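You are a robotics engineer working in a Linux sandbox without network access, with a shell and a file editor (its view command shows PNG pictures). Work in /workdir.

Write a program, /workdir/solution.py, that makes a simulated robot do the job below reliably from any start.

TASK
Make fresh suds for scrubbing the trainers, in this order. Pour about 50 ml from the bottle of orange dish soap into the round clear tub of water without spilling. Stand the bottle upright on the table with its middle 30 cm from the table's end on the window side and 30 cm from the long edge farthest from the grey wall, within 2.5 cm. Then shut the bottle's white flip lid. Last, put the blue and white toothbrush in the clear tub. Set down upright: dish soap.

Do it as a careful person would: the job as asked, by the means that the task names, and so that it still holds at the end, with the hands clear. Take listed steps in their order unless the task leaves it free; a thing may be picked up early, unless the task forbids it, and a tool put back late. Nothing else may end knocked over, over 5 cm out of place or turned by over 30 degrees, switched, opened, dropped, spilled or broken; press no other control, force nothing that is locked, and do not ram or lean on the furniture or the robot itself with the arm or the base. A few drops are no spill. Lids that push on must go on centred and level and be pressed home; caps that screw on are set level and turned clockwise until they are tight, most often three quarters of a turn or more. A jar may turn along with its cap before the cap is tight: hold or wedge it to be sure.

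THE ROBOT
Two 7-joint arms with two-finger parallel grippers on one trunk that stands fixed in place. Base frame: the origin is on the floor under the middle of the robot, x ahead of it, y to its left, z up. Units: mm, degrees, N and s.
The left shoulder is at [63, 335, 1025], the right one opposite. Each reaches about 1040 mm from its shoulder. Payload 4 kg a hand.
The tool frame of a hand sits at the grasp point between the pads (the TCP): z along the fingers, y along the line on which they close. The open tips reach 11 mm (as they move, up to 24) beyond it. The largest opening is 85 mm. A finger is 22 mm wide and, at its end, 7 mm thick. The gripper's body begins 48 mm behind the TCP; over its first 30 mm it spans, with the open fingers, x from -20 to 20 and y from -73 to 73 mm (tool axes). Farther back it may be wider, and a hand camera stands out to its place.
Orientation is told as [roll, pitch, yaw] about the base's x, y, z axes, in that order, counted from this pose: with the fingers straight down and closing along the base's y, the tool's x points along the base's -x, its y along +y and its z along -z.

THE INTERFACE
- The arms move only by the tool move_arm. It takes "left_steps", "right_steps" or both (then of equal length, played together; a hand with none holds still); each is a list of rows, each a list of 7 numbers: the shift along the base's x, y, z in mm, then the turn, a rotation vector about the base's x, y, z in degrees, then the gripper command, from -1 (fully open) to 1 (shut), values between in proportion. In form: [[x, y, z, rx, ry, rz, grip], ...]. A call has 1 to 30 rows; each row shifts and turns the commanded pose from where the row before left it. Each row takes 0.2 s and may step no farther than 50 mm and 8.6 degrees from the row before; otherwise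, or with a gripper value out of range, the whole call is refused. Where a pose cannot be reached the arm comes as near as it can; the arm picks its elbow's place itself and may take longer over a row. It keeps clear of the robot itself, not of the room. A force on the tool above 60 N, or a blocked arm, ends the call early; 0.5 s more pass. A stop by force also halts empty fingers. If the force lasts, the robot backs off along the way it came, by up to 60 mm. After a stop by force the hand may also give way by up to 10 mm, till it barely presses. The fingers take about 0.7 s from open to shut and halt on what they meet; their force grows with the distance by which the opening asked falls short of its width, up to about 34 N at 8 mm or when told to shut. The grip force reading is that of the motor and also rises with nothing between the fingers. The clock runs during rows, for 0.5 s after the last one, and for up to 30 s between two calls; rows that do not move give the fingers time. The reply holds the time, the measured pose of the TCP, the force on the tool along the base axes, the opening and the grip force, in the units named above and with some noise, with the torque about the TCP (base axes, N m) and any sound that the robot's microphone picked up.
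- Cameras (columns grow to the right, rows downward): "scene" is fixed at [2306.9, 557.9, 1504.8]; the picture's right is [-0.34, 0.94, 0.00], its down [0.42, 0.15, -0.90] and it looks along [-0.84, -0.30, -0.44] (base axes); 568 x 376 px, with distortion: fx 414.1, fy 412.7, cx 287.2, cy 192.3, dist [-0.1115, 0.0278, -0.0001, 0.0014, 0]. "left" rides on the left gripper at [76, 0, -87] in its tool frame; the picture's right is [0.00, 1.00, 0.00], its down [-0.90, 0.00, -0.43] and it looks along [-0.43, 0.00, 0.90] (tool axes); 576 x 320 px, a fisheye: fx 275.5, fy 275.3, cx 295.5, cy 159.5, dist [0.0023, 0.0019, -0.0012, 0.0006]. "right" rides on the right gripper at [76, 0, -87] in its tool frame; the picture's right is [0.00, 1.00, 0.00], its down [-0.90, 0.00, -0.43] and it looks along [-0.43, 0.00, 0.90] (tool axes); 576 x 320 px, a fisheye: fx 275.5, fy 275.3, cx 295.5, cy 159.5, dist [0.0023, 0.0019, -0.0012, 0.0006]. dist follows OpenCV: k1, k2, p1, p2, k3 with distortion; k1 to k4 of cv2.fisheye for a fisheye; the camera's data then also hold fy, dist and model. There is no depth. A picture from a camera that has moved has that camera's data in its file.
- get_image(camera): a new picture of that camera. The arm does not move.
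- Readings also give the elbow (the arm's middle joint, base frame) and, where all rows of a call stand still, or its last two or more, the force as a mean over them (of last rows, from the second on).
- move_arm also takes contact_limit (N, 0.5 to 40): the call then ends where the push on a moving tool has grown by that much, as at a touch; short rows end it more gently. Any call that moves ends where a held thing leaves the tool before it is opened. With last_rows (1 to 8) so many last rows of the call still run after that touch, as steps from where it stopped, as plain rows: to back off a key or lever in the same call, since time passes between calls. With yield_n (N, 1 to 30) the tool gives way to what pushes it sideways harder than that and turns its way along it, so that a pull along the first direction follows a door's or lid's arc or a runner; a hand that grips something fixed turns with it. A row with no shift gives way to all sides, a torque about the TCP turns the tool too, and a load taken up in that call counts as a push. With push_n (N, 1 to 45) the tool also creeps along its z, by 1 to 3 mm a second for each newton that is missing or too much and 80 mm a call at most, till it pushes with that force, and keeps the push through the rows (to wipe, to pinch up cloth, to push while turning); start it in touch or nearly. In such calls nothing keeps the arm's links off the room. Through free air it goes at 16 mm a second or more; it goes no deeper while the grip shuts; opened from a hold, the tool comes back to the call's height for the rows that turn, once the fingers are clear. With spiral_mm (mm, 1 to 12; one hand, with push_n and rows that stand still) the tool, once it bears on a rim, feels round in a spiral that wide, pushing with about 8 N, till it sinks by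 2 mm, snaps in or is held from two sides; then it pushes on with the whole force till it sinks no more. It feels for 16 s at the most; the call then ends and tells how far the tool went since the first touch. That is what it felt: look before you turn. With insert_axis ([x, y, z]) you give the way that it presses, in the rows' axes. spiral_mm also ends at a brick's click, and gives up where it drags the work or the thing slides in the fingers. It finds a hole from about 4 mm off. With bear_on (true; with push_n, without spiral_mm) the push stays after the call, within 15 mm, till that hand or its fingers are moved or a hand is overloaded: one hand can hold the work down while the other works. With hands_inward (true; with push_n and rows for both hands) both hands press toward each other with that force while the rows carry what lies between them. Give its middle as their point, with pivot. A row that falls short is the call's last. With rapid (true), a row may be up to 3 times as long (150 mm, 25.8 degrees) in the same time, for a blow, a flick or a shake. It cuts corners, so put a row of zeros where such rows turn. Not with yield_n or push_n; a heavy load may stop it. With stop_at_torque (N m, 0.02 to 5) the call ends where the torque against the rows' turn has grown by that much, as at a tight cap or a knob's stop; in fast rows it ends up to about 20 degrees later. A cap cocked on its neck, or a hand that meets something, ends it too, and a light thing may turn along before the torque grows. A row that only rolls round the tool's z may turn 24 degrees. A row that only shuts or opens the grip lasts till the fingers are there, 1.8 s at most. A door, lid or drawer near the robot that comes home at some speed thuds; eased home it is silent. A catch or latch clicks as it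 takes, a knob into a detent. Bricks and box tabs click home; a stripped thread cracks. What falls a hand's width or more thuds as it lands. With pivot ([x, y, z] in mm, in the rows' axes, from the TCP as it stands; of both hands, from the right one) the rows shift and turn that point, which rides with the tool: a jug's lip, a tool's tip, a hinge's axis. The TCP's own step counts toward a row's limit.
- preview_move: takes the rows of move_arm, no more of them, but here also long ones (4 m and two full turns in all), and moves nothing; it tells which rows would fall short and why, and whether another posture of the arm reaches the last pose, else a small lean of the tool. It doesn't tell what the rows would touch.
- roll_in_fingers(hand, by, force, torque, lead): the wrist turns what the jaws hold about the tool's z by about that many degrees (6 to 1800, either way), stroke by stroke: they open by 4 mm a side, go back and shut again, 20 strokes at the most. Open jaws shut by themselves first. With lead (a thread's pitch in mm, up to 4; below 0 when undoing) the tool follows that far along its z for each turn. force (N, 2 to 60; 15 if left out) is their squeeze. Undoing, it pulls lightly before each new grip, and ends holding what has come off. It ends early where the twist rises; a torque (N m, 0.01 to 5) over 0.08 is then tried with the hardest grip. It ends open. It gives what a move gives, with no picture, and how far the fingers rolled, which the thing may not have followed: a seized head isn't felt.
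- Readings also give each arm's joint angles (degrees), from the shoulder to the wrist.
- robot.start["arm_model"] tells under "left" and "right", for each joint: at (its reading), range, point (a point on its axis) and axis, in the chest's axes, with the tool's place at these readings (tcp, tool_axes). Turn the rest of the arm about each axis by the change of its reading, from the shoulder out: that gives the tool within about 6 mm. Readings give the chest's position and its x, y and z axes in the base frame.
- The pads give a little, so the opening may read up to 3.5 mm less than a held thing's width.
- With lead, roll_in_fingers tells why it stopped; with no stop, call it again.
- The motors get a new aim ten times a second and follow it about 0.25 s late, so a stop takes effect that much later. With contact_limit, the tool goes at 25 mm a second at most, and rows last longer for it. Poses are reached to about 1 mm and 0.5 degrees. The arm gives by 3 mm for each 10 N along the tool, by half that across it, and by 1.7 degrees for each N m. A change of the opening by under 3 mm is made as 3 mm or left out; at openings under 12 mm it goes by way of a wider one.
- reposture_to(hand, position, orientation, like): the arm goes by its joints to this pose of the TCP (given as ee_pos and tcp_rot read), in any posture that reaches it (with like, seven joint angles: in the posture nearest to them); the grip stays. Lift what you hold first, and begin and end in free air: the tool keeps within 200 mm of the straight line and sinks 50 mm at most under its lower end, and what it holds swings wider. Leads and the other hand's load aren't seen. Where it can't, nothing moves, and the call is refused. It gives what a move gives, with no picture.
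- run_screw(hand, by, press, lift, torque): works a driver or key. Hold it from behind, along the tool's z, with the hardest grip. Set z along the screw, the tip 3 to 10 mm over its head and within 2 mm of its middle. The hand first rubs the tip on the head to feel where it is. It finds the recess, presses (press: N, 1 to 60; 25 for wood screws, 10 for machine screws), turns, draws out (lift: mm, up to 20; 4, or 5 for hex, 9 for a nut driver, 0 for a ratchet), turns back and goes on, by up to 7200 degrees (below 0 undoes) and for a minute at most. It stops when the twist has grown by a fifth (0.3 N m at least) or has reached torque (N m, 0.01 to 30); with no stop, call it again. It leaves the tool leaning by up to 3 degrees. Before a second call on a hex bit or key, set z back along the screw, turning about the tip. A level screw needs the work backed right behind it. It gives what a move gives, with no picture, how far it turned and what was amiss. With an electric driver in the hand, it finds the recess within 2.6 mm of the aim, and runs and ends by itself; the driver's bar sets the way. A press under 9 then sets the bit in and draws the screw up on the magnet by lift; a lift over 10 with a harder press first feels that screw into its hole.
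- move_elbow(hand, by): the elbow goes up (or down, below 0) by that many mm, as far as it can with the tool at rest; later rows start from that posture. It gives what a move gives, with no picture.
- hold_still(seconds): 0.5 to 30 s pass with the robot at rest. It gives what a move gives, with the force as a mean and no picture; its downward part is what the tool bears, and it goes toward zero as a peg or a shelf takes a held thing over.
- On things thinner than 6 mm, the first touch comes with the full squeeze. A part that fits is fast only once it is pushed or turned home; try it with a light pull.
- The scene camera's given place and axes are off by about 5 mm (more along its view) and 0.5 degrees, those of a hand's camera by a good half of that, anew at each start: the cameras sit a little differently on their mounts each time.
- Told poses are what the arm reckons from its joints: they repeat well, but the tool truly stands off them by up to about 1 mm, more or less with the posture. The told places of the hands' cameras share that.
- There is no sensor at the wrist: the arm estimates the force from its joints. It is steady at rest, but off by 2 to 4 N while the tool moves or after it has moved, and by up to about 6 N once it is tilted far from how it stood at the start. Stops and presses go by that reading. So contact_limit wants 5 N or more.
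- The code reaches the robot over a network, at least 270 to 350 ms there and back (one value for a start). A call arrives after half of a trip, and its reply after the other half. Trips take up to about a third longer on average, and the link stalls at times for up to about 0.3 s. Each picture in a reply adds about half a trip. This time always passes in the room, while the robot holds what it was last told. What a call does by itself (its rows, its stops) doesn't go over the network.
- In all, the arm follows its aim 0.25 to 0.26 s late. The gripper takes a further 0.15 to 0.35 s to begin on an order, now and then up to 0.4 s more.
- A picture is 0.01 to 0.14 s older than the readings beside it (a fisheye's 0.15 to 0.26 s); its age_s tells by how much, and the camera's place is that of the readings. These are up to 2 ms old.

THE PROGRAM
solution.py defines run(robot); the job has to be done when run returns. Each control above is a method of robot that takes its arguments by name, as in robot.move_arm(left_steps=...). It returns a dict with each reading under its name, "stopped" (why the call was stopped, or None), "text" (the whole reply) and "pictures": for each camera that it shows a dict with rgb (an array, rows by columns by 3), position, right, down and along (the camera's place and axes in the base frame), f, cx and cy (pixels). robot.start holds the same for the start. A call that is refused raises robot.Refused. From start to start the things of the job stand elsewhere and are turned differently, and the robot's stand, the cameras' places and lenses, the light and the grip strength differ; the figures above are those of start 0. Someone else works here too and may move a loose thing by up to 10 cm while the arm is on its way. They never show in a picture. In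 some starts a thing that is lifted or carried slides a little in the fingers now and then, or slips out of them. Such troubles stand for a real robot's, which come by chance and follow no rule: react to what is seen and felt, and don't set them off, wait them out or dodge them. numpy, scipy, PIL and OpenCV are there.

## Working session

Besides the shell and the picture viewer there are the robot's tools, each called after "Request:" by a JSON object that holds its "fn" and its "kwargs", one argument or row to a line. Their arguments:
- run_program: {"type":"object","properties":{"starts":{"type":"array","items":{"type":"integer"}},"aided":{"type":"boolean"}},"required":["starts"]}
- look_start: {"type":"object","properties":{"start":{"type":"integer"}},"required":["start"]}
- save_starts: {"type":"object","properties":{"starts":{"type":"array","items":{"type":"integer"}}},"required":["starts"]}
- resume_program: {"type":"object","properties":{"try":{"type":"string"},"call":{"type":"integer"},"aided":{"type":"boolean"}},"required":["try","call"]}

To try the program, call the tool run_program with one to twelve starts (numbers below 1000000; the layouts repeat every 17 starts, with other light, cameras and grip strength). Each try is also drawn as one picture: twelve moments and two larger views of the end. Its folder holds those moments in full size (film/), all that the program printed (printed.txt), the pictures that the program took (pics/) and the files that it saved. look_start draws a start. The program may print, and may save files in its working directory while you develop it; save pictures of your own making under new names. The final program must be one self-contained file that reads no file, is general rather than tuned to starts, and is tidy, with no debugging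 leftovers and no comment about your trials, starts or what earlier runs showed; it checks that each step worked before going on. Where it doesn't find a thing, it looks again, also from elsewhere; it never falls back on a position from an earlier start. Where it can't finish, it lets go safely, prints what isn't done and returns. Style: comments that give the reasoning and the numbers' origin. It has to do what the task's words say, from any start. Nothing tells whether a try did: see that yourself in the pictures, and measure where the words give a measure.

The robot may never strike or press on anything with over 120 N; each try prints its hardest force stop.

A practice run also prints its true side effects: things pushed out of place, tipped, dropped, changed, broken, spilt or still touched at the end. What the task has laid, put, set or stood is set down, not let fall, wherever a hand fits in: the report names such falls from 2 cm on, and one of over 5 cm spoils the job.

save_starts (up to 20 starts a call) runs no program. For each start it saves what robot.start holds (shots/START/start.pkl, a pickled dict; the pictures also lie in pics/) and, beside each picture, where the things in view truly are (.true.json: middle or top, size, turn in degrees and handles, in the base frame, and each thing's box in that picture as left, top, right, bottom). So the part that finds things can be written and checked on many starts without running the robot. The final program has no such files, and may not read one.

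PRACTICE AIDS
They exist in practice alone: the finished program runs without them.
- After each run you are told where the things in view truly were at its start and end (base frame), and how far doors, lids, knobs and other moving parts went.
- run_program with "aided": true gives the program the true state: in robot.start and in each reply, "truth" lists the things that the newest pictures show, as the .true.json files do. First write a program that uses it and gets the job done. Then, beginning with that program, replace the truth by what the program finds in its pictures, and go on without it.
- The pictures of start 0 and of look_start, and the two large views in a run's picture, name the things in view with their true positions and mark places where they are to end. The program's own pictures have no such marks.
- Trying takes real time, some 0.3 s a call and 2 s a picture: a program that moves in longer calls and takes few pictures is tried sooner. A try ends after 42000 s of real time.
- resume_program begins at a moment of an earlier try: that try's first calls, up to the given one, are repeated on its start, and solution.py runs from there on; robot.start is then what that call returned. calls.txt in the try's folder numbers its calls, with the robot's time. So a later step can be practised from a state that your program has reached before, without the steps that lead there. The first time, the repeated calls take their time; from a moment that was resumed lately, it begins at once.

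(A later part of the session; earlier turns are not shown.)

View /workdir/dev/m.jpg

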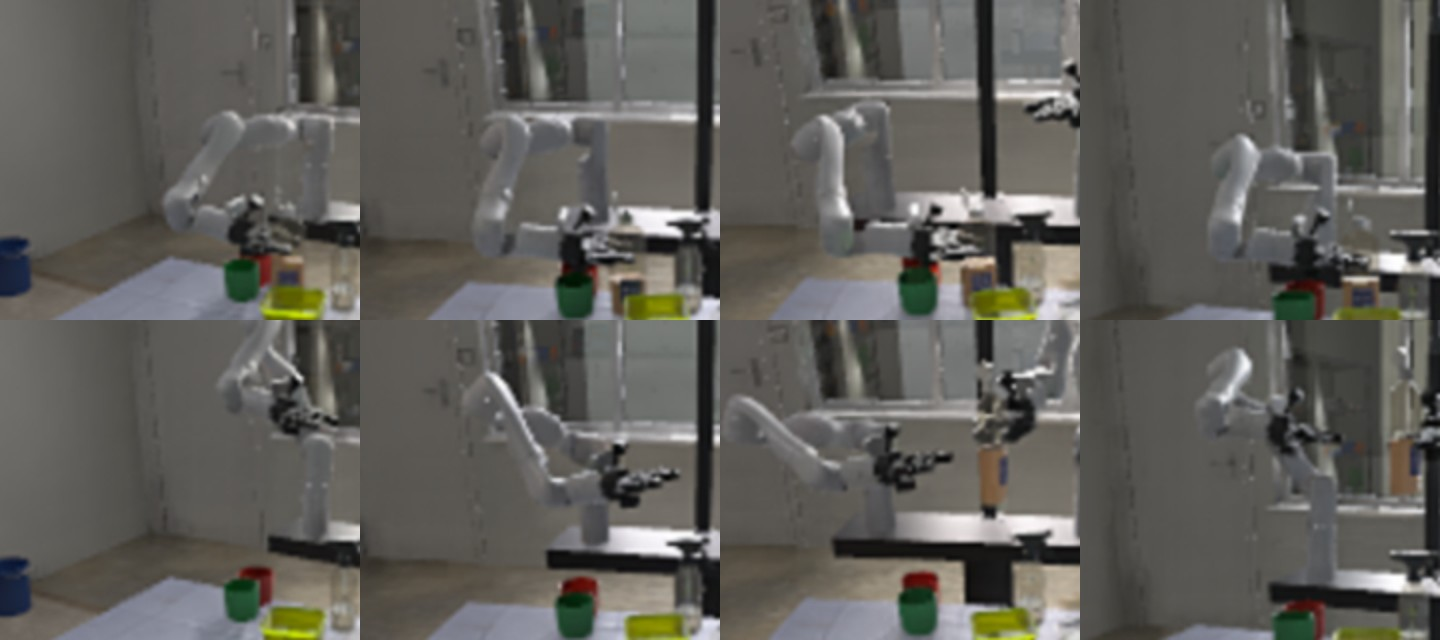

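```bash
cd /workdir; ls; ls dev; wc -l dev/p*.py; cat dev/build.sh; cat dev/p3_job.py
```

```text
__pycache__
dev
pics
runs
shots
solution.py
start0
all_left.jpg
all_right.jpg
all_scene.jpg
big_left.png
big_right.png
big_scene.png
build.sh
c1.py
c2.py
d.sh
data.py
e1.py
e2.py
e3.py
e4.py
e5.py
env.py
final_v1.py
final_v2.py
held.pkl
k1.py
lib.py
lv.py
lv2.py
m.jpg
mont.py
p1_base.py
p2_see.py
p3_job.bak5
p3_job.py
r1.py
r2.py
r3.py
s1.py
s2.py
shows.py
t0.py
t1.py
t10.py
t11.py
t12.py
t13.py
t14.py
t15.py
t16.py
t2.py
t3.py
t4.py
t5.py
t6.py
t7.py
t8.py
t9.py
tab.py
tail_dry.py
tail_fault.py
tail_log.py
tail_pour.py
tail_spy.py
v1.py
v2.py
  294 dev/p1_base.py
  308 dev/p2_see.py
  611 dev/p3_job.py
 1213 total
#!/bin/sh
cd /workdir
cat dev/p1_base.py > solution.py; printf '\n' >> solution.py; cat dev/p2_see.py dev/p3_job.py >> solution.py
case "$1" in dry) cat dev/tail_dry.py dev/tail_log.py dev/tail_spy.py >> solution.py;; fault) cat dev/tail_dry.py dev/tail_fault.py dev/tail_log.py dev/tail_spy.py >> solution.py;; spy) cat dev/tail_pour.py dev/tail_log.py dev/tail_spy.py >> solution.py;; esac
python3 -m py_compile solution.py
# ------------------------------------------------------------------ plans

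# Where the cameras look down on the table from, first choice first. From 500 mm up
# one picture takes in a hand's half of the job, and the hand is over everything.
LOOKOUTS = {
    "right": [looking((x, y, 1270), (x, y, TABLE), toward(0))
              for x, y in ((680, -250), (620, -80), (560, -380))],
    "left": [looking((x, y, 1230), (x + 60, aim, TABLE), toward(0))
             for x, y, aim in ((560, 280, 280), (560, 420, 380), (620, 190, 220))]}
# The squares of the table that are searched, each as its middle and half its side.
# Together they cover what the hands can reach.
RIGHT_PART, MIDDLE_PART, LEFT_PART = ((700, -80), 300), ((660, 110), 260), ((690, 280), 280)
STRAY = 140.0   # a thing once found is sought this far round: it may have been moved 100 mm

# The bottle is carried with its foot 50 mm over the sprayer. The hands meet on the
# robot's midline, where both can lie level and face each other.
CARRY = SPRAYER_TOP + 50
MEETING, MEETING_HEADING = above((480, 0), CARRY), 95.0
# The level is read a little higher, where the right camera has the pale wall behind it.
SHOW, SHOW_HEADING = above((640, 130), CARRY + 60), -15.0
GRIP_DIP = 10.0      # the fingers point this far down, which lifts the wrist over the pots
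FETCH_HEIGHT = 150.0  # and the hand's underside clears their 85 mm
POUR_HEIGHT = 100.0  # about the middle of the soap in the lying bottle
HANDS_APART = 48.0   # two hands on the bottle: a finger's width, and as much again to spare
MOVED = 24.0         # three times what the two cameras differ by on a thing that stands still
SPOUT_OVER_TABLE = 175.0   # the pouring hand reaches 73 mm lower, and clears tray and brushes

# How a hand has the bottle: the TCP's height over its foot and depth past its axis,
# and the angles by which the fingers are turned from its long axis and from level.
Hold = namedtuple("Hold", "height deep askew dip")


def width_across(askew):
    return 2 * math.hypot(BOTTLE_SHORT * cos(askew), BOTTLE_LONG * sin(askew))


def fresh_hold(height, askew=0.0):
    """The bottle's near end stays 38 mm from the TCP, 10 mm short of the palm."""
    return Hold(height, 38 - width_across(90 - askew) / 2, askew, GRIP_DIP)


def holding(foot, heading, hold):
    """The hand's pose on an upright bottle whose long axis has that heading."""
    heading += hold.askew
    return Pose(foot + UP * hold.height + hold.deep * toward(heading), pointing(heading, hold.dip))


def facing_away(heading):
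    """Of the two headings of a long axis, that which leads away from the right arm."""
    return wrap(heading - 30, 180) + 30


def plan_fetch(bottle, posts):
    """The hold nearest to end-on in which the right arm can lift the bottle.

    At 60 degrees askew the bottle is 78 mm wide, and only just fits the jaws.
    """
    heading = facing_away(bottle.heading)
    for askew in sorted(range(-60, 61, 2), key=abs):
        hold = fresh_hold(FETCH_HEIGHT, askew)
        pose = holding(bottle.foot, heading, hold)
        if (in_reach("right", pose, loaded=True) and in_reach("right", backed(pose, 85))
                and clearance(hand_balls("right", pose), posts) > 0):
            return heading, hold
    raise Trouble("the bottle stands where the right hand can't take it")


def tipped(tub, heading, hold, tilt):
    """The left hand's pose with the bottle tipped to its right, over the bottle's broad side.

    So the pads lie over and under the bottle and fix its tilt, the open lid is
    beside the stream, and the spout is over the tub's middle when the soap runs.
    """
    upright = holding(above(tub, SPOUT_OVER_TABLE - hold.height), heading, hold)
    return Pose(upright.at + (SPOUT - hold.height + 5) * toward(heading + 90),
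                rotation(toward(heading), tilt) @ upright.axes)


def plan_pour(tub, hold, posts):
    """The left hand's heading for the pour; at -30 degrees its joints are mid-range."""
    for heading in (-30, -15, -45, 0, 15):
        pose = tipped(tub, heading, hold, 95)
        if (all(in_reach("left", stage, loaded=True) for stage in (pose, shifted(pose, UP * 220)))
                and clearance(hand_balls("left", pose), posts) > 25):
            return heading
    raise Trouble("the tub stands where the left hand can't pour into it")


def plan_pulse(level, amount):
    """The onset, the tilt beyond it and the rows to stay there, for an amount of soap.

    About 5 degrees beyond the onset, half a degree of error changes the flow by
    only a twentieth. The two rows there and back pour as much as 1.3 at rest.
    """
    ramps = 1.3
    rows = max(round(amount / (FLOW * math.sqrt(5) * ROW_TIME) - ramps), 0)
    beyond = (amount / ((rows + ramps) * ROW_TIME * FLOW)) ** 2
    sinking = ONSET_PER_MM * amount / ML_PER_MM / 2   # the onset grows as the soap runs out
    return ONSET_EMPTY - ONSET_PER_MM * level, min(beyond + sinking, 8.4), rows


def along_path(poses, count=6):
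    return [between(first, second, share) for first, second in zip(poses, poses[1:])
            for share in np.linspace(0, 1, count)]


def twist(pose):
    """How far the hanging left hand is rolled from its last joint's mid-range."""
    outward = backed(pose, WRIST).at - SHOULDERS["left"]
    return wrap(heading_of(pose.axes[:, 0]) - heading_of(outward))


BrushPlan = namedtuple("BrushPlan", "pick carry put")

# The toothbrush is longer than the tub is wide. It goes in head first, to 6 mm short
# of the floor's far edge, and lies on the rim; each end is let go 4 mm over its rest.
BRUSH_TIP_IN = np.array([6 - TUB_FLOOR, 12.0])               # outward, up
BRUSH_ON_RIM = np.array([TUB_RIM, TUB_HEIGHT + BRUSH_RADIUS + 4])
BRUSH_SLOPE = heading_of(BRUSH_ON_RIM - BRUSH_TIP_IN)


def brush_moves(brush, tub, from_tip, flip, lean, tail, roll):
    """The left hand's poses for one way of taking the toothbrush and laying it in.

    The fingers lean along the brush at the pick. In the tub its tail points along
    a heading, and it is rolled about its length.
    """
    ahead = toward(brush.heading)
    axes = tool_axes(flip * (ahead * cos(lean) + UP * sin(lean)),
                     ahead * sin(lean) - UP * cos(lean))
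    # The nearly shut tips reach 23.5 mm past the TCP; their lower corner stays 2 mm up.
    tips = above(brush.tip - from_tip * ahead, 2 + 11 * abs(sin(lean)))
    pick = Pose(tips - 23.5 * axes[:, 2], axes)
    down = -toward(tail) * cos(BRUSH_SLOPE) - UP * sin(BRUSH_SLOPE)
    sloped = tool_axes(down, unit(UP - down * down[2])) @ tool_axes(ahead, UP).T
    laid = rotation(down, roll) @ sloped
    tip = tub + BRUSH_TIP_IN[0] * toward(tail) + BRUSH_TIP_IN[1] * UP
    put = Pose(tip + laid @ (pick.at - brush.tip), laid @ axes)
    # Its tip passes 30 mm over the rim; much higher, the hanging hand is out of reach.
    lift = UP * (TUB_HEIGHT + 30)
    return BrushPlan(pick, [shifted(pick, lift), shifted(put, lift - UP * BRUSH_TIP_IN[1])], put)


def plan_brush(brush, tub, posts, laces):
    """The simplest way to move the toothbrush that keeps clear of the sprayer and the tub.

    laces tells, for each place on the handle, how much lace the fingers would meet.
    The tail is to point left or toward the robot: tray and yellow tub crowd the rest.
    """
    def effort(way):
        from_tip, _, lean, tail, roll = way
        return (400 * laces[from_tip] + 0.15 * abs(from_tip - 105)   # it balances at 105
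                + abs(lean) + 0.7 * abs(roll) + 0.1 * abs(tail - 135))

    ways = itertools.product(laces, (1, -1), (0, 12, -12, 24, -24), range(60, 211, 15),
                             (0, 15, -15, 30, -30))
    length = brush.tip - np.outer(np.linspace(0, BRUSH_LENGTH, 9), toward(brush.heading))
    best, least = None, math.inf
    for way in sorted(ways, key=effort):
        if effort(way) >= least:
            break
        plan = pick, carry, put = brush_moves(brush, tub, *way)
        # The last joint has 175 degrees either way, and must not be led the wrong way round.
        if (max(abs(twist(pick)), abs(twist(put))) > 135 or abs(twist(put) - twist(pick)) > 160
                or not in_reach("left", put)):
            continue
        carried = along_path([pick, *carry, put])
        empty = (along_path([shifted(pick, UP * SPRAYER_TOP), backed(pick, 90), pick], 4)
                 + along_path([put, backed(put, 70), LOOKOUTS["left"][0]]))
        if not all(in_reach("left", pose) for pose in carried + empty):
            continue
        in_hand = (length - pick.at) @ pick.axes
        spots = np.vstack([pose.at + in_hand @ pose.axes.T for pose in carried])
        brush_gap = clearance(np.c_[spots, np.full(len(spots), BRUSH_RADIUS)], posts)
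        hand_gap = min(clearance(hand_balls("left", pose), posts) for pose in carried + empty)
        # The balls stand for wide open fingers; at the pick they are 25 mm narrower a side.
        tub_gap = 25 + clearance(hand_balls("left", pick), [(*tub[:2], TUB_RIM, TUB_HEIGHT)])
        tight = max(40 - hand_gap, 0) + max(20 - brush_gap, 0) + max(20 - tub_gap, 0)
        cost = effort(way) + 3 * tight
        if min(hand_gap, tub_gap) > 5 and cost < least:
            best, least = plan, cost
    if best is None:
        raise Trouble("the toothbrush lies where the left hand can't take it")
    return best


# ------------------------------------------------------------------ the job

class Job:
    """The steps, and what is known between them."""

    def __init__(self, robot):
        readings = dict(robot.start)
        self.left, self.right = Arm(robot, "left", readings), Arm(robot, "right", readings)
        self.goal = self.tub = self.bottle = None
        self.posts = []
        self.holds = {}   # for the arms that have the bottle
        self.poured = 0.0

    def search(self, arm, what, finder, lookouts):
        """Look from one pose after another until a thing is found."""
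        for pose in lookouts:
            if gap_between(arm.pose, pose) > 3:
                arm.move(pose)
            found = finder(arm.look())
            if found is not None:
                return found
        raise Trouble(f"{what} could not be seen")

    def retry(self, step, times=3):
        """Take a step that begins by looking, and again if it goes wrong."""
        for left in reversed(range(times)):
            try:
                return step()
            except Trouble as trouble:
                if not left or self.holds:
                    raise
                print(f"Once more: {trouble}.")

    # --- Looking round

    def survey(self):
        left, right = self.left, self.right
        for arm in (right, left):
            arm.camera_forward()
        self.goal = self.search(right, "the table's corner", find_goal, LOOKOUTS["right"])
        self.bottle = self.search(right, "the bottle", lambda view: find_bottle(view, *RIGHT_PART),
                                  LOOKOUTS["right"])
        self.tub = self.search(left, "the tub", lambda view: find_tub(view, *LEFT_PART),
                               LOOKOUTS["left"])
        # A sprayer that shows from none of the lookouts is not in the hands' way.
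        for poses in zip(LOOKOUTS["right"], LOOKOUTS["left"]):
            views = [self.search(arm, "the table", lambda view: view, [pose])
                     for arm, pose in zip((right, left), poses)]
            self.posts = find_sprayer(views, *MIDDLE_PART) or []
            if self.posts:
                break
        # Level hands want the wrists turned over, which keeps them off their limits.
        left.reposture(self.left_waiting(), like=[0, 30, 0, 110, 90, -75, -40])
        right.reposture(Pose(above((700, -200), 410), pointing(30, GRIP_DIP)),
                        like=[0, 50, 0, 100, 0, -60, 0])

    @staticmethod
    def left_waiting():
        return Pose(MEETING + (0, 200, 130), pointing(-70, GRIP_DIP))

    def look_at_bottle(self):
        """Find the standing bottle near where it was, and return the view of it.

        From above and aslant, the oval shows its heading and the lid its side.
        """
        for _ in range(3):
            foot, axis = self.bottle.foot, facing_away(self.bottle.heading)
            heading = min(axis - 45 if axis > 20 else axis + 45, 60)
            lookouts = [looking(foot - back * toward(heading + turn) + UP * high, foot + UP * 110)
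                        for turn, back, high in ((0, 200, 400), (-25, 230, 430), (0, 280, 500))]

            def finder(view):
                bottle = find_bottle(view, foot, STRAY)
                return bottle and (bottle, view)

            self.bottle, view = self.search(self.right, "the standing bottle", finder, lookouts)
            if apart(self.bottle.foot, foot) < 30:   # else it is off the picture's middle
                break
        return view

    # --- Handling the bottle

    def has_bottle(self, arm):
        return 2 * BOTTLE_SHORT - 6 < arm.read("width") < 2 * BOTTLE_LONG - 2

    def let_go(self, arm):
        """Open, and draw the fingers back until they are clear of the bottle."""
        arm.grip(OPEN)
        self.holds.pop(arm, None)
        arm.move(backed(arm.pose, 100), speed=100)

    def fetch_bottle(self):
        """Take the bottle in the right hand and lift it over the other things."""
        arm = self.right
        self.look_at_bottle()
        foot = self.bottle.foot
        heading, hold = plan_fetch(self.bottle, self.posts)
        grasp = holding(foot, heading, hold)
        arm.move(shifted(backed(grasp, 90), UP * 10))
        # A last look from here tells whether it is still there, and is truer sideways.
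        seen = find_bottle(arm.look(), foot, 30)
        sideways = grasp.axes[:, 1]
        if seen is None or apart(seen.foot, foot) > 30 or abs((seen.foot - foot) @ sideways) > 12:
            arm.move(shifted(arm.pose, UP * 130))
            raise Trouble("the bottle is no longer where it was")
< truncated lines 371-380 >
...at[2] + 10)
            self.let_go(arm)
            raise
        # The jaws turn a skew bottle part of the way to end-on; its width tells how far.
        angles = np.linspace(0, hold.askew, 31)
        askew = min(angles, key=lambda angle: abs(width_across(angle) - arm.read("width")))
        self.holds[arm] = hold._replace(askew=askew)
        high = Pose(above(grasp.at, CARRY + hold.height),
                    pointing(min(heading + hold.askew, 60), GRIP_DIP))
        arm.move(high)

    def pass_bottle(self, giver, taker, height):
        """Pass the bottle from hand to hand; the giver lets go only once the taker has it."""
        headings = {self.right: MEETING_HEADING, self.left: MEETING_HEADING - 180}
        giver.move(holding(MEETING, headings[giver], self.holds[giver]))
        hold = fresh_hold(height)
        grasp = holding(MEETING, headings[taker], hold)
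        if not self.has_bottle(giver):
            raise Trouble(f"the bottle is no longer in the {giver.side} hand")
        try:
            taker.move(backed(grasp, 95))
            taker.move(grasp, speed=80)
            taker.grip(SHUT)
            if not self.has_bottle(taker):
                raise Trouble(f"the {taker.side} hand did not get hold of the bottle")
        except Trouble:
            self.let_go(taker)
            raise
        self.holds[taker] = hold
        self.let_go(giver)

    def take_bottle_back(self):
        """The right hand takes it over the left one, or under it if it has slid far down."""
        height = self.holds[self.left].height
        self.right.move(Pose(MEETING + (20, -200, 150), pointing(80, GRIP_DIP)))
        over, under = max(height + HANDS_APART, FETCH_HEIGHT), height - HANDS_APART
        self.pass_bottle(self.left, self.right, over if over < SHOULDER - 20 else under)
        self.left.move(self.left_waiting())

    def touch_down(self, arm, depth):
        """Lower the bottle until the table bears it.

        The felt force wavers by 4 N in motion, so 6 N is the least to go by, and a
        touch is believed only if it is felt twice at one height.
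        """
        lowest, last = arm.pose.at[2] - depth, math.inf
        for _ in range(5):
            if not arm.feel(-UP * max(arm.pose.at[2] - lowest, 8), 6):
                break
            if abs(arm.pose.at[2] - last) < 4:
                return
            last = arm.pose.at[2]
        raise Trouble("the table was not felt under the bottle")

    def set_down(self, arm, place):
        """Stand the bottle, with the hand turned as far inward as the loaded arm allows."""
        hold = self.holds[arm]
        for heading in np.linspace(45 if arm is self.right else -45, 0, 16):
            pose = holding(place, heading - hold.askew, hold)
            if all(in_reach(arm.side, shifted(pose, UP * up), loaded=True) for up in (0, CARRY)):
                break
        # The last 45 mm are felt out, as the bottle may have slid down in the fingers.
        arm.move(shifted(pose, UP * CARRY), shifted(pose, UP * 45))
        self.touch_down(arm, 70)
        self.let_go(arm)
        self.bottle = self.bottle._replace(foot=place, heading=heading - hold.askew)

    # --- Pouring

    def measure(self, settle):
        """Show the bottle to the right camera; read its level and how it sits in the hand.

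        From just under the surface's height, the level is a sharp line.
        """
        left, right, hold = self.left, self.right, self.holds[self.left]
        sight = 230 * toward(SHOW_HEADING + 90)
        eye = SHOW - sight + UP * (self.bottle.level - 25)
        lookouts = [looking(eye + UP * up, eye + sight + UP * (up - 60)) for up in (0, -15, 15)]
        moves = [(left, holding(SHOW, SHOW_HEADING, hold)), (right, lookouts[0])]
        # Whichever hand is in the middle makes room first.
        for arm, pose in moves if left.pose.at[1] < SHOW[1] else moves[::-1]:
            arm.move(pose)
        left.wait(settle)
        finder = partial(find_held_bottle, place=SHOW, heading=SHOW_HEADING)
        foot, lean, level = self.search(right, "the soap's level", finder, lookouts)
        grip = rotation(toward(SHOW_HEADING + 90), -lean) @ (left.pose.at - foot)
        self.holds[left] = Hold(grip[2], grip @ toward(SHOW_HEADING), 0.0, hold.dip - lean)
        return level

    def tub_in(self, view):
        return find_tub(view, self.tub, STRAY)

    def watch_tub(self):
        """Where the right camera sees the tub now. It looks from over the sprayer."""
        lookouts = [looking(self.tub - 300 * toward(side) + UP * 450, self.tub + UP * 130)
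                    for side in (65, 45, 80)]
        return self.search(self.right, "the tub", self.tub_in, lookouts)

    def pour_once(self, level, amount):
        """Take the bottle to the tub, pour about that much and right it again."""
        left, hold = self.left, self.holds[self.left]
        for _ in range(4):
            heading = plan_pour(self.tub, hold, self.posts)
            tip = partial(tipped, self.tub, heading, hold)
            upright = shifted(tip(0), UP * (CARRY + hold.height - SPOUT_OVER_TABLE))
            halfway = shifted(tip(45), UP * 90)
            left.move(upright)
            try:
                left.move(halfway, tip(70), spin=25)   # nothing runs before 85
                # The tub is looked for at the last moment, in case it has been moved.
                aimed_at, self.tub = self.tub, self.watch_tub()
                if apart(self.tub, aimed_at) < MOVED:
                    return self.pulse(tip, *plan_pulse(level, amount))
            finally:
                left.move(halfway, upright, spin=25)
        raise Trouble("the tub does not stay in one place")

    def pulse(self, tip, onset, beyond, rows):
        """Tip the bottle past the onset and back in one call, out of the network's reach."""
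        arm = self.left
        arm.move(tip(onset - 5), spin=12)
        arm.wait(1.5)   # the thick soap creeps up to the neck
        tilts = [onset] + [onset + beyond] * (rows + 1) + [onset, onset - 7, onset - 14]
        axes = [arm.pose.axes] + [tip(tilt).axes for tilt in tilts]
        stopped = arm.play([np.r_[0, 0, 0, turn_between(*pair)] for pair in zip(axes, axes[1:])])
        if stopped:
            raise Trouble(f"the pour was cut short ({stopped})")
        arm.wait(1.5)   # the last drops fall while the spout is over the tub

    def pour_soap(self):
        self.survey()
        self.retry(self.fetch_bottle, 4)
        self.pass_bottle(self.right, self.left, POUR_HEIGHT)
        full = level = self.measure(settle=1)
        # Soap can be added but not taken back, and a timed pour is good only to a half
        # either way. So each is kept so small that 1.7 times as much is still a tenth
        # over the dose at most. The level reads to about 2 ml; twice that is near enough.
        for _ in range(4):
            missing = DOSE - self.poured
            self.pour_once(level, min(missing, (missing + 0.1 * DOSE) / 1.7))
            level = self.measure(settle=8)   # the film has to run off the wall first
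            self.poured = (full - level) * ML_PER_MM
            if self.poured > DOSE - 4:
                break
        print(f"The level has sunk by {full - level:.1f} mm: {self.poured:.0f} ml are poured.")
        if abs(self.poured - DOSE) > 0.2 * DOSE:
            return f"{self.poured:.0f} ml were poured instead of {DOSE:.0f}"

    # --- Standing the bottle and shutting it

    def view_of_bottle_in_place(self, share=0.7):
        """See that the bottle is at its place, and put it there again if it is not.

        It may be off by a share of the tolerance; the rest is kept for the error in
        seeing the table's corner.
        """
        for _ in range(3):
            view = self.look_at_bottle()
            if apart(self.bottle.foot, self.goal) < share * PLACE_TOLERANCE:
                return view
            self.retry(self.fetch_bottle)
            self.set_down(self.right, self.goal)
        raise Trouble("the bottle does not stay at its place")

    def stand_bottle(self):
        self.take_bottle_back()
        self.set_down(self.right, self.goal)
        self.view_of_bottle_in_place(share=0.5)   # shutting the lid may nudge it yet

    def press_lid(self):
        """Fold the lid over with the shut fingertips, and press it until it clicks."""
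        arm = self.right
        front, angle = find_lid(self.view_of_bottle_in_place(), self.bottle)
        hinge = self.bottle.foot - HINGE_OUT * toward(front) + UP * HINGE_UP

        def fingertip(heading, ahead, up):
            # The tips' lower edge is 24 mm past the TCP and 11 mm under it.
            axes = pointing(heading, 20)
            return Pose(hinge + ahead * toward(front) + UP * up - axes @ (-11, 0, 24), axes)

        headings = [heading for heading in range(-45, 76, 3)
                    if in_reach("right", fingertip(heading, 28, 0))]
        tip = partial(fingertip, min(headings, key=lambda heading: abs(wrap(heading - front))))
        # The tips start 36 mm behind the lid and meet it 28 mm from its hinge. They end
        # over its far half, 10 mm past the bottle's axis and well within its foot.
        start = tip(28 * cos(angle) - 36 * sin(angle), 28 * sin(angle) + 36 * cos(angle))
        arm.grip(SHUT)
        try:
            arm.move(backed(start, 40), start, speed=120)
            arm.heard = ""
            arm.move(tip(-14, 28), tip(28, 24), speed=30)
            for force in (15, 25, 35, 40):   # no harder than its catch needs
                arm.feel(-UP * 22, force, step=1.5)
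                if "click" in arm.heard:
                    return
                if arm.pose.at[2] < tip(28, 0).at[2]:
                    break
            raise Trouble("the lid did not click")
        finally:
            clear = tip(28, 55)
            arm.move(clear, speed=40)
            arm.move(backed(clear, 90))
            arm.grip(OPEN)

    def shut_lid(self):
        self.retry(self.press_lid)
        _, angle = find_lid(self.view_of_bottle_in_place(), self.bottle)
        if angle > 45:
            return f"the lid clicked but looks {angle:.0f} degrees open"

    # --- The toothbrush

    def brush_in_tub(self, view):
        """Whether the toothbrush is seen leaning on the rim, its neck over the tub's floor."""
        height = BRUSH_TIP_IN[1] - 4 + BRUSH_BLUE * sin(BRUSH_SLOPE)
        brush = find_brush(view, self.tub, 130, height, BRUSH_SLOPE)
        if brush is None:
            return False
        neck = brush.tip - TUB_FLOOR * toward(brush.heading)
        return apart(neck, self.tub) < 0.7 * TUB_FLOOR

    def move_brush(self):
        arm = self.left

        def finder(view):
            brush = find_brush(view, *LEFT_PART)
            return brush and (brush, view)

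        self.tub = self.search(arm, "the tub", self.tub_in, LOOKOUTS["left"])
        if self.brush_in_tub(arm.look()):   # it may have slipped in on the go before
            return
        brush, view = self.search(arm, "the toothbrush", finder, LOOKOUTS["left"])
        laces = {from_tip: lace_beside(view, brush, from_tip) for from_tip in range(95, 156, 15)}
        pick, carry, put = plan_brush(brush, self.tub, self.posts, laces)
        try:
            arm.jaws = jaws_for(36)   # 11 mm to spare each side, and little room for a lace
            arm.move(shifted(pick, UP * SPRAYER_TOP), backed(pick, 90))
            # A last look from here tells whether it is still there, and is truer sideways.
            seen = find_brush(arm.look(), pick.at, 30)
            if (seen is None or apart(seen.tip, brush.tip) > 20
                    or abs(wrap(seen.heading - brush.heading)) > 8):
                raise Trouble("the toothbrush is no longer where it was")
            across = toward(seen.heading + 90)
            pick = shifted(pick, across * ((seen.tip - pick.at) @ across))
            arm.move(backed(pick, 15), speed=120)
            arm.move(pick, speed=40)
            width = arm.grip(SHUT)
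            if not BRUSH_RADIUS < width < 2.5 * BRUSH_RADIUS:
                raise Trouble(f"the fingers closed to {width:.0f} mm, not on the toothbrush")
            arm.move(*carry, speed=120, spin=30)
            # A tub that can't be made out now is hidden by the hand, and so still under it.
            tub = self.tub_in(self.right.look())
            if tub is not None and apart(tub, self.tub) > MOVED:
                raise Trouble("the tub is no longer where it was")
            arm.move(put, speed=50)
            arm.grip(jaws_for(26))
            arm.move(backed(put, 70), speed=80)
        except Trouble:
            if arm.jaws == SHUT and arm.read("width") > BRUSH_RADIUS:
                arm.move(carry[0], pick, speed=60)   # it is laid back, not let fall
            arm.grip(jaws_for(36))
            arm.move(Pose(above(arm.pose.at, SPRAYER_TOP + 25), arm.pose.axes), speed=120)
            raise
        finally:
            arm.move(LOOKOUTS["left"][0])
            arm.grip(OPEN)
        self.search(arm, "the toothbrush in the tub", lambda view: self.brush_in_tub(view) or None,
                    LOOKOUTS["left"][:2])

    def put_brush(self):
        self.left.reposture(LOOKOUTS["left"][0], like=[20, 10, 20, 95, 0, 55, 0])
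        self.watch_tub()   # the right hand takes its post before the left one sets out
        self.retry(self.move_brush, 4)
        self.view_of_bottle_in_place()   # it must not have been moved meanwhile
        self.right.move(shifted(self.right.pose, (-50, 0, 130)))

    # --- Giving up

    def free_hands(self):
        """Stand the bottle if a hand still has it, so that nothing is let fall."""
        for arm in list(self.holds):
            if not self.has_bottle(arm):
                arm.grip(OPEN)
                del self.holds[arm]
        if self.left in self.holds:
            try:
                self.take_bottle_back()
            except Trouble:   # the cloth is bare between the tub and the table's left edge
                self.set_down(self.left, self.tub + (0, 150, 0))
        if self.right in self.holds:
            self.set_down(self.right, self.goal)


def run(robot):
    job = Job(robot)
    steps = [("pouring the soap", job.pour_soap),
             ("standing the bottle", job.stand_bottle),
             ("shutting the lid", job.shut_lid),
             ("putting the toothbrush in the tub", job.put_brush)]
    for done, (name, step) in enumerate(steps):
        try:
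            flaw = step()
        except Trouble as trouble:
            print(f"Stopped: {trouble}.")
            print("Not done: " + "; ".join(name for name, _ in steps[done:]) + ".")
            try:
                job.free_hands()
            except Trouble as further:
                print(f"The bottle could not be set down: {further}.")
            return
        print(f"Not as asked: {name}: {flaw}." if flaw else f"Done: {name}.")
```

```bash
cd /workdir; cat dev/p1_base.py
```

```text
"""Make fresh suds: pour the soap, stand the bottle, shut its lid, put the toothbrush in the tub.

The bottle and its place are on the robot's right and the tub is on its left, too
far across for the loaded right arm. So the right hand fetches the bottle and
passes it to the left, which pours while the right hand's camera finds the tub and
reads the soap's level. The right hand takes the bottle back, stands it and shuts
the lid. The left hand then moves the toothbrush.

Every place comes from this run's pictures; only the sizes of the things and of
the robot are known beforehand. Units: mm, degrees, N, s and ml, in the base frame.
A heading is an angle about the vertical, counted from the base's x toward its y.
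"""
import itertools
import math
import warnings
from collections import namedtuple
from functools import partial

import cv2
import numpy as np
from scipy.spatial.transform import Rotation

# --- The task's own figures
DOSE = 50.0
FROM_EDGES = 300.0
PLACE_TOLERANCE = 25.0

# --- Measured sizes of the table and the things; heights count from a thing's foot.
TABLE = 720.0
BOTTLE_LONG, BOTTLE_SHORT = 42.0, 27.0   # half axes of its oval section
WALL = 1.3
SOAP_FLOOR = 5.5                         # the soap shows from here up
SHOULDER = 200.0                         # the wall is straight up to here
ML_PER_MM = math.pi * (BOTTLE_LONG - WALL) * (BOTTLE_SHORT - WALL) / 1000
CAP_RADIUS, CAP_FOOT, SPOUT = 16.5, 226.5, 254.0
HINGE_OUT, HINGE_UP = 18.5, 248.0        # the lid's hinge lies on the oval's long axis
LID_THICKNESS = 10.0
TUB_RIM, TUB_FLOOR, TUB_HEIGHT = 68.0, 50.0, 57.0   # two radii and the height
BRUSH_LENGTH, BRUSH_RADIUS = 184.0, 7.0
BRUSH_BLUE = 125.0                       # from the head's tip to the blue handle's middle
SPRAYER_TOP = 235.0                      # the tallest thing near the job but the bottle

# --- How the soap runs
# Tipped over its broad side, the bottle begins to pour when the soap stands just
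# over the spout. By its shape that takes 0.104 degrees less for each mm of fill.
ONSET_EMPTY, ONSET_PER_MM = 102.3, 0.104
# As from any small hole, the flow grows as the root of the head, and so of the
# tilt beyond the onset: this many ml a second at one degree (a measured mean).
FLOW = 11.1

# --- The robot
SHOULDERS = {"left": np.array([60.0, 330.0, 1025.0]), "right": np.array([60.0, -330.0, 1025.0])}
WRIST = 310.0                            # from the TCP back to the wrist's middle
REACH = 712.0                            # shoulder to wrist; the straight arm spans 734
LOADED_LEVER = 1280.0                    # a tenth less than the shoulder's motor can hold up
EYE = np.array([76.0, 0.0, -87.0])       # a hand's camera, in the tool frame
EYE_SLANT = 25.5                         # it looks this far toward the fingers
OPENING = 85.0
OPEN, SHUT = -1.0, 1.0
ROW_TIME = 0.2
UP = np.array([0.0, 0.0, 1.0])
FINGERS_DOWN = np.diag([-1.0, 1.0, -1.0])   # the tool's axes at roll = pitch = yaw = 0

# The hand as balls (x, y, z, radius in the tool frame): body, wrist, linkage,
# fingers, camera, camera bracket and the box on the side opposite the camera.
HAND_BALLS = np.array(
    [(0, 0, z, 39) for z in range(-115, -250, -30)] + [(0, 0, -275, 52), (0, 0, -310, 55)]
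    + [(0, y, -70, 27) for y in (-45, 0, 45)] + [(0, y, -30, 20) for y in (-42, 42)]
    + [(0, y, 0, 15) for y in (-32, 32)] + [(81, 0, -101, 21)]
    + [(56, y, -158, 19) for y in (-32, 0, 32)] + [(-45, 0, -102, 24)], float)

Pose = namedtuple("Pose", "at axes")     # the TCP, and the tool's x, y, z as columns


class Trouble(Exception):
    """A step did not go as it should; the text says what was seen or felt."""


# ------------------------------------------------------------------ geometry

def sin(angle):
    return np.sin(np.radians(angle))


def cos(angle):
    return np.cos(np.radians(angle))


def wrap(angle, period=360.0):
    return (angle + period / 2) % period - period / 2


def unit(vector):
    return np.asarray(vector, float) / np.linalg.norm(vector)


def toward(heading):
    return np.array([cos(heading), sin(heading), 0.0])


def heading_of(vector):
    return math.degrees(math.atan2(vector[1], vector[0]))


def above(place, height=0.0):
    """The point that high over the table at a place."""
    return np.array([place[0], place[1], TABLE + height])


def apart(one, other):
    return math.hypot(one[0] - other[0], one[1] - other[1])


def rotation(axis, angle):
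    return Rotation.from_rotvec(unit(axis) * angle, degrees=True).as_matrix()


def turn_between(first, second):
    return Rotation.from_matrix(second @ first.T).as_rotvec(degrees=True)


def tool_axes(x, z):
    return np.column_stack([x, np.cross(z, x), z])


def jaws_for(opening):
    return 1 - 2 * opening / OPENING


def pointing(heading, dip):
    """Fingers along a heading and that far below level, the camera on top."""
    ahead = toward(heading)
    return tool_axes(ahead * sin(dip) + UP * cos(dip), ahead * cos(dip) - UP * sin(dip))


def looking(eye, target, top=UP):
    """The pose that puts the hand's camera at eye, with top at the picture's top."""
    along = unit(np.subtract(target, eye))
    top = unit(top - along * (along @ top))
    axes = tool_axes(top * cos(EYE_SLANT) - along * sin(EYE_SLANT),
                     along * cos(EYE_SLANT) + top * sin(EYE_SLANT))
    return Pose(np.asarray(eye, float) - axes @ EYE, axes)


def shifted(pose, by):
    return Pose(pose.at + by, pose.axes)


def backed(pose, distance):
    return shifted(pose, -distance * pose.axes[:, 2])


def between(first, second, share):
    turn = Rotation.from_rotvec(share * turn_between(first.axes, second.axes), degrees=True)
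    return Pose(first.at + share * (second.at - first.at), turn.as_matrix() @ first.axes)


def gap_between(first, second):
    """How far two poses differ; a degree counts as the 2 mm that it makes across a hand."""
    turn = turn_between(first.axes, second.axes)
    return max(np.linalg.norm(first.at - second.at), 2 * np.linalg.norm(turn))


def in_reach(side, pose, loaded=False):
    """Whether the arm gets to a pose and, loaded with the bottle, can hold it.

    The shoulder bears the arm's own weight, centred near the wrist, and that of
    hand and bottle, which is about three quarters of it.
    """
    shoulder, wrist = SHOULDERS[side], backed(pose, WRIST).at
    lever = apart(wrist, shoulder) + 0.75 * apart(pose.at, shoulder)
    return np.linalg.norm(wrist - shoulder) <= REACH and (not loaded or lever <= LOADED_LEVER)


def hand_balls(side, pose):
    """The hand and the near half of the forearm, which leads toward the shoulder."""
    wrist = backed(pose, WRIST).at
    back = unit(SHOULDERS[side] - wrist)
    forearm = [[*(wrist + back * step), 50 + step / 5] for step in (60, 120, 180)]
    return np.vstack([np.c_[pose.at + HAND_BALLS[:, :3] @ pose.axes.T, HAND_BALLS[:, 3]], forearm])


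def clearance(balls, posts):
    """The least gap between balls and upright posts (x, y, radius, height)."""
    if not len(posts):
        return math.inf
    posts = np.asarray(posts)
    beside = np.linalg.norm(balls[:, None, :2] - posts[:, :2], axis=2) - posts[:, 2]
    over = balls[:, 2:3] - TABLE - posts[:, 3]
    gaps = np.where((beside > 0) & (over > 0), np.hypot(beside, over), np.maximum(beside, over))
    return float((gaps - balls[:, 3:]).min())


# ------------------------------------------------------------------ the arms

class Arm:
    """One arm, told in poses instead of rows. Both arms share the newest readings."""

    def __init__(self, robot, side, readings):
        self.robot, self.side, self.readings = robot, side, readings
        self.jaws = OPEN
        self.heard = ""

    def read(self, name):
        return self.readings[f"{self.side}_{name}"]

    @property
    def pose(self):
        turned = Rotation.from_euler("xyz", self.read("tcp_rot"), degrees=True).as_matrix()
        return Pose(np.array(self.read("ee_pos")), turned @ FINGERS_DOWN)

    def call(self, control, **arguments):
        try:
            reply = getattr(self.robot, control)(**arguments)
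        except self.robot.Refused as refusal:
            raise Trouble(f"the {self.side} arm refused {control}: {refusal}") from None
        self.readings.update(reply)
        self.heard += str(reply.get("heard", ""))
        return reply

    def play(self, rows, **options):
        """Play rows, 30 to a call. Returns why they were stopped, or None."""
        rows = [[*map(float, row), self.jaws] for row in rows]
        for first in range(0, len(rows), 30):
            steps = {f"{self.side}_steps": rows[first:first + 30]}
            stopped = self.call("move_arm", **steps, **options)["stopped"]
            if stopped:
                return stopped
        return None

    def rows_through(self, poses, speed, spin):
        """Straight legs that begin and end gently, so that soap doesn't slosh."""
        rows, last = [], self.pose
        for pose in poses:
            leg = np.r_[pose.at - last.at, turn_between(last.axes, pose.axes)]
            seconds = max(np.linalg.norm(leg[:3]) / speed, np.linalg.norm(leg[3:]) / spin)
            count = max(math.ceil(seconds / ROW_TIME), 1)
            shares = np.ones(count) if count < 4 else np.r_[1, 2, [3] * (count - 2), 2, 1]
            rows += [leg * share for share in shares / shares.sum()]
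            last = pose
        return rows

    def move(self, *poses, speed=200.0, spin=38.0):
        """Go through poses in free air, and check that the hand got there.

        Rows shift the commanded pose. After a press that lies beyond the measured
        one, so a second, short move may be needed.
        """
        stopped = self.play(self.rows_through(poses, speed, spin))
        if not stopped and gap_between(self.pose, poses[-1]) > 2:
            stopped = self.play(self.rows_through(poses[-1:], 40, 10))
        miss = gap_between(self.pose, poses[-1])
        if stopped or miss > 6:
            raise Trouble(f"the {self.side} hand ended {miss:.0f} mm off its aim "
                          f"({stopped or 'not stopped'})")

    def feel(self, shift, force, step=3.0):
        """Creep along a shift until it takes that force. Returns whether it did."""
        count = math.ceil(np.linalg.norm(shift) / step)
        return bool(self.play([np.r_[shift / count, 0, 0, 0]] * count, contact_limit=force))

    def grip(self, jaws):
        """Work the fingers and return their opening."""
        self.jaws = jaws
        self.play([np.zeros(6)])
        return self.read("width")

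    def camera_forward(self):
        """Roll the hanging hand until its last joint is at mid-range.

        That puts the camera on the side away from the shoulder and leaves the
        joint half a turn of play either way.
        """
        model = self.robot.start["arm_model"][self.side]
        sense = np.sign(np.dot(model["axis"][6], model["tool_axes"][2]))
        roll = -sense * self.read("joint angles")[6]
        count = math.ceil(abs(roll) / 20) or 1   # pure rolls may turn 24 degrees a row
        self.play([np.r_[0, 0, 0, self.pose.axes[:, 2] * roll / count]] * count)

    def reposture(self, pose, like):
        with warnings.catch_warnings():          # any of the equal Euler triples will do
            warnings.simplefilter("ignore")
            angles = Rotation.from_matrix(pose.axes @ FINGERS_DOWN).as_euler("xyz", degrees=True)
        self.call("reposture_to", hand=self.side, position=pose.at.tolist(),
                  orientation=angles.tolist(), like=like)
        self.move(pose)

    def wait(self, seconds):
        self.call("hold_still", seconds=seconds)

    def look(self):
        return View(self.call("get_image", camera=self.side)["pictures"][self.side])
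```

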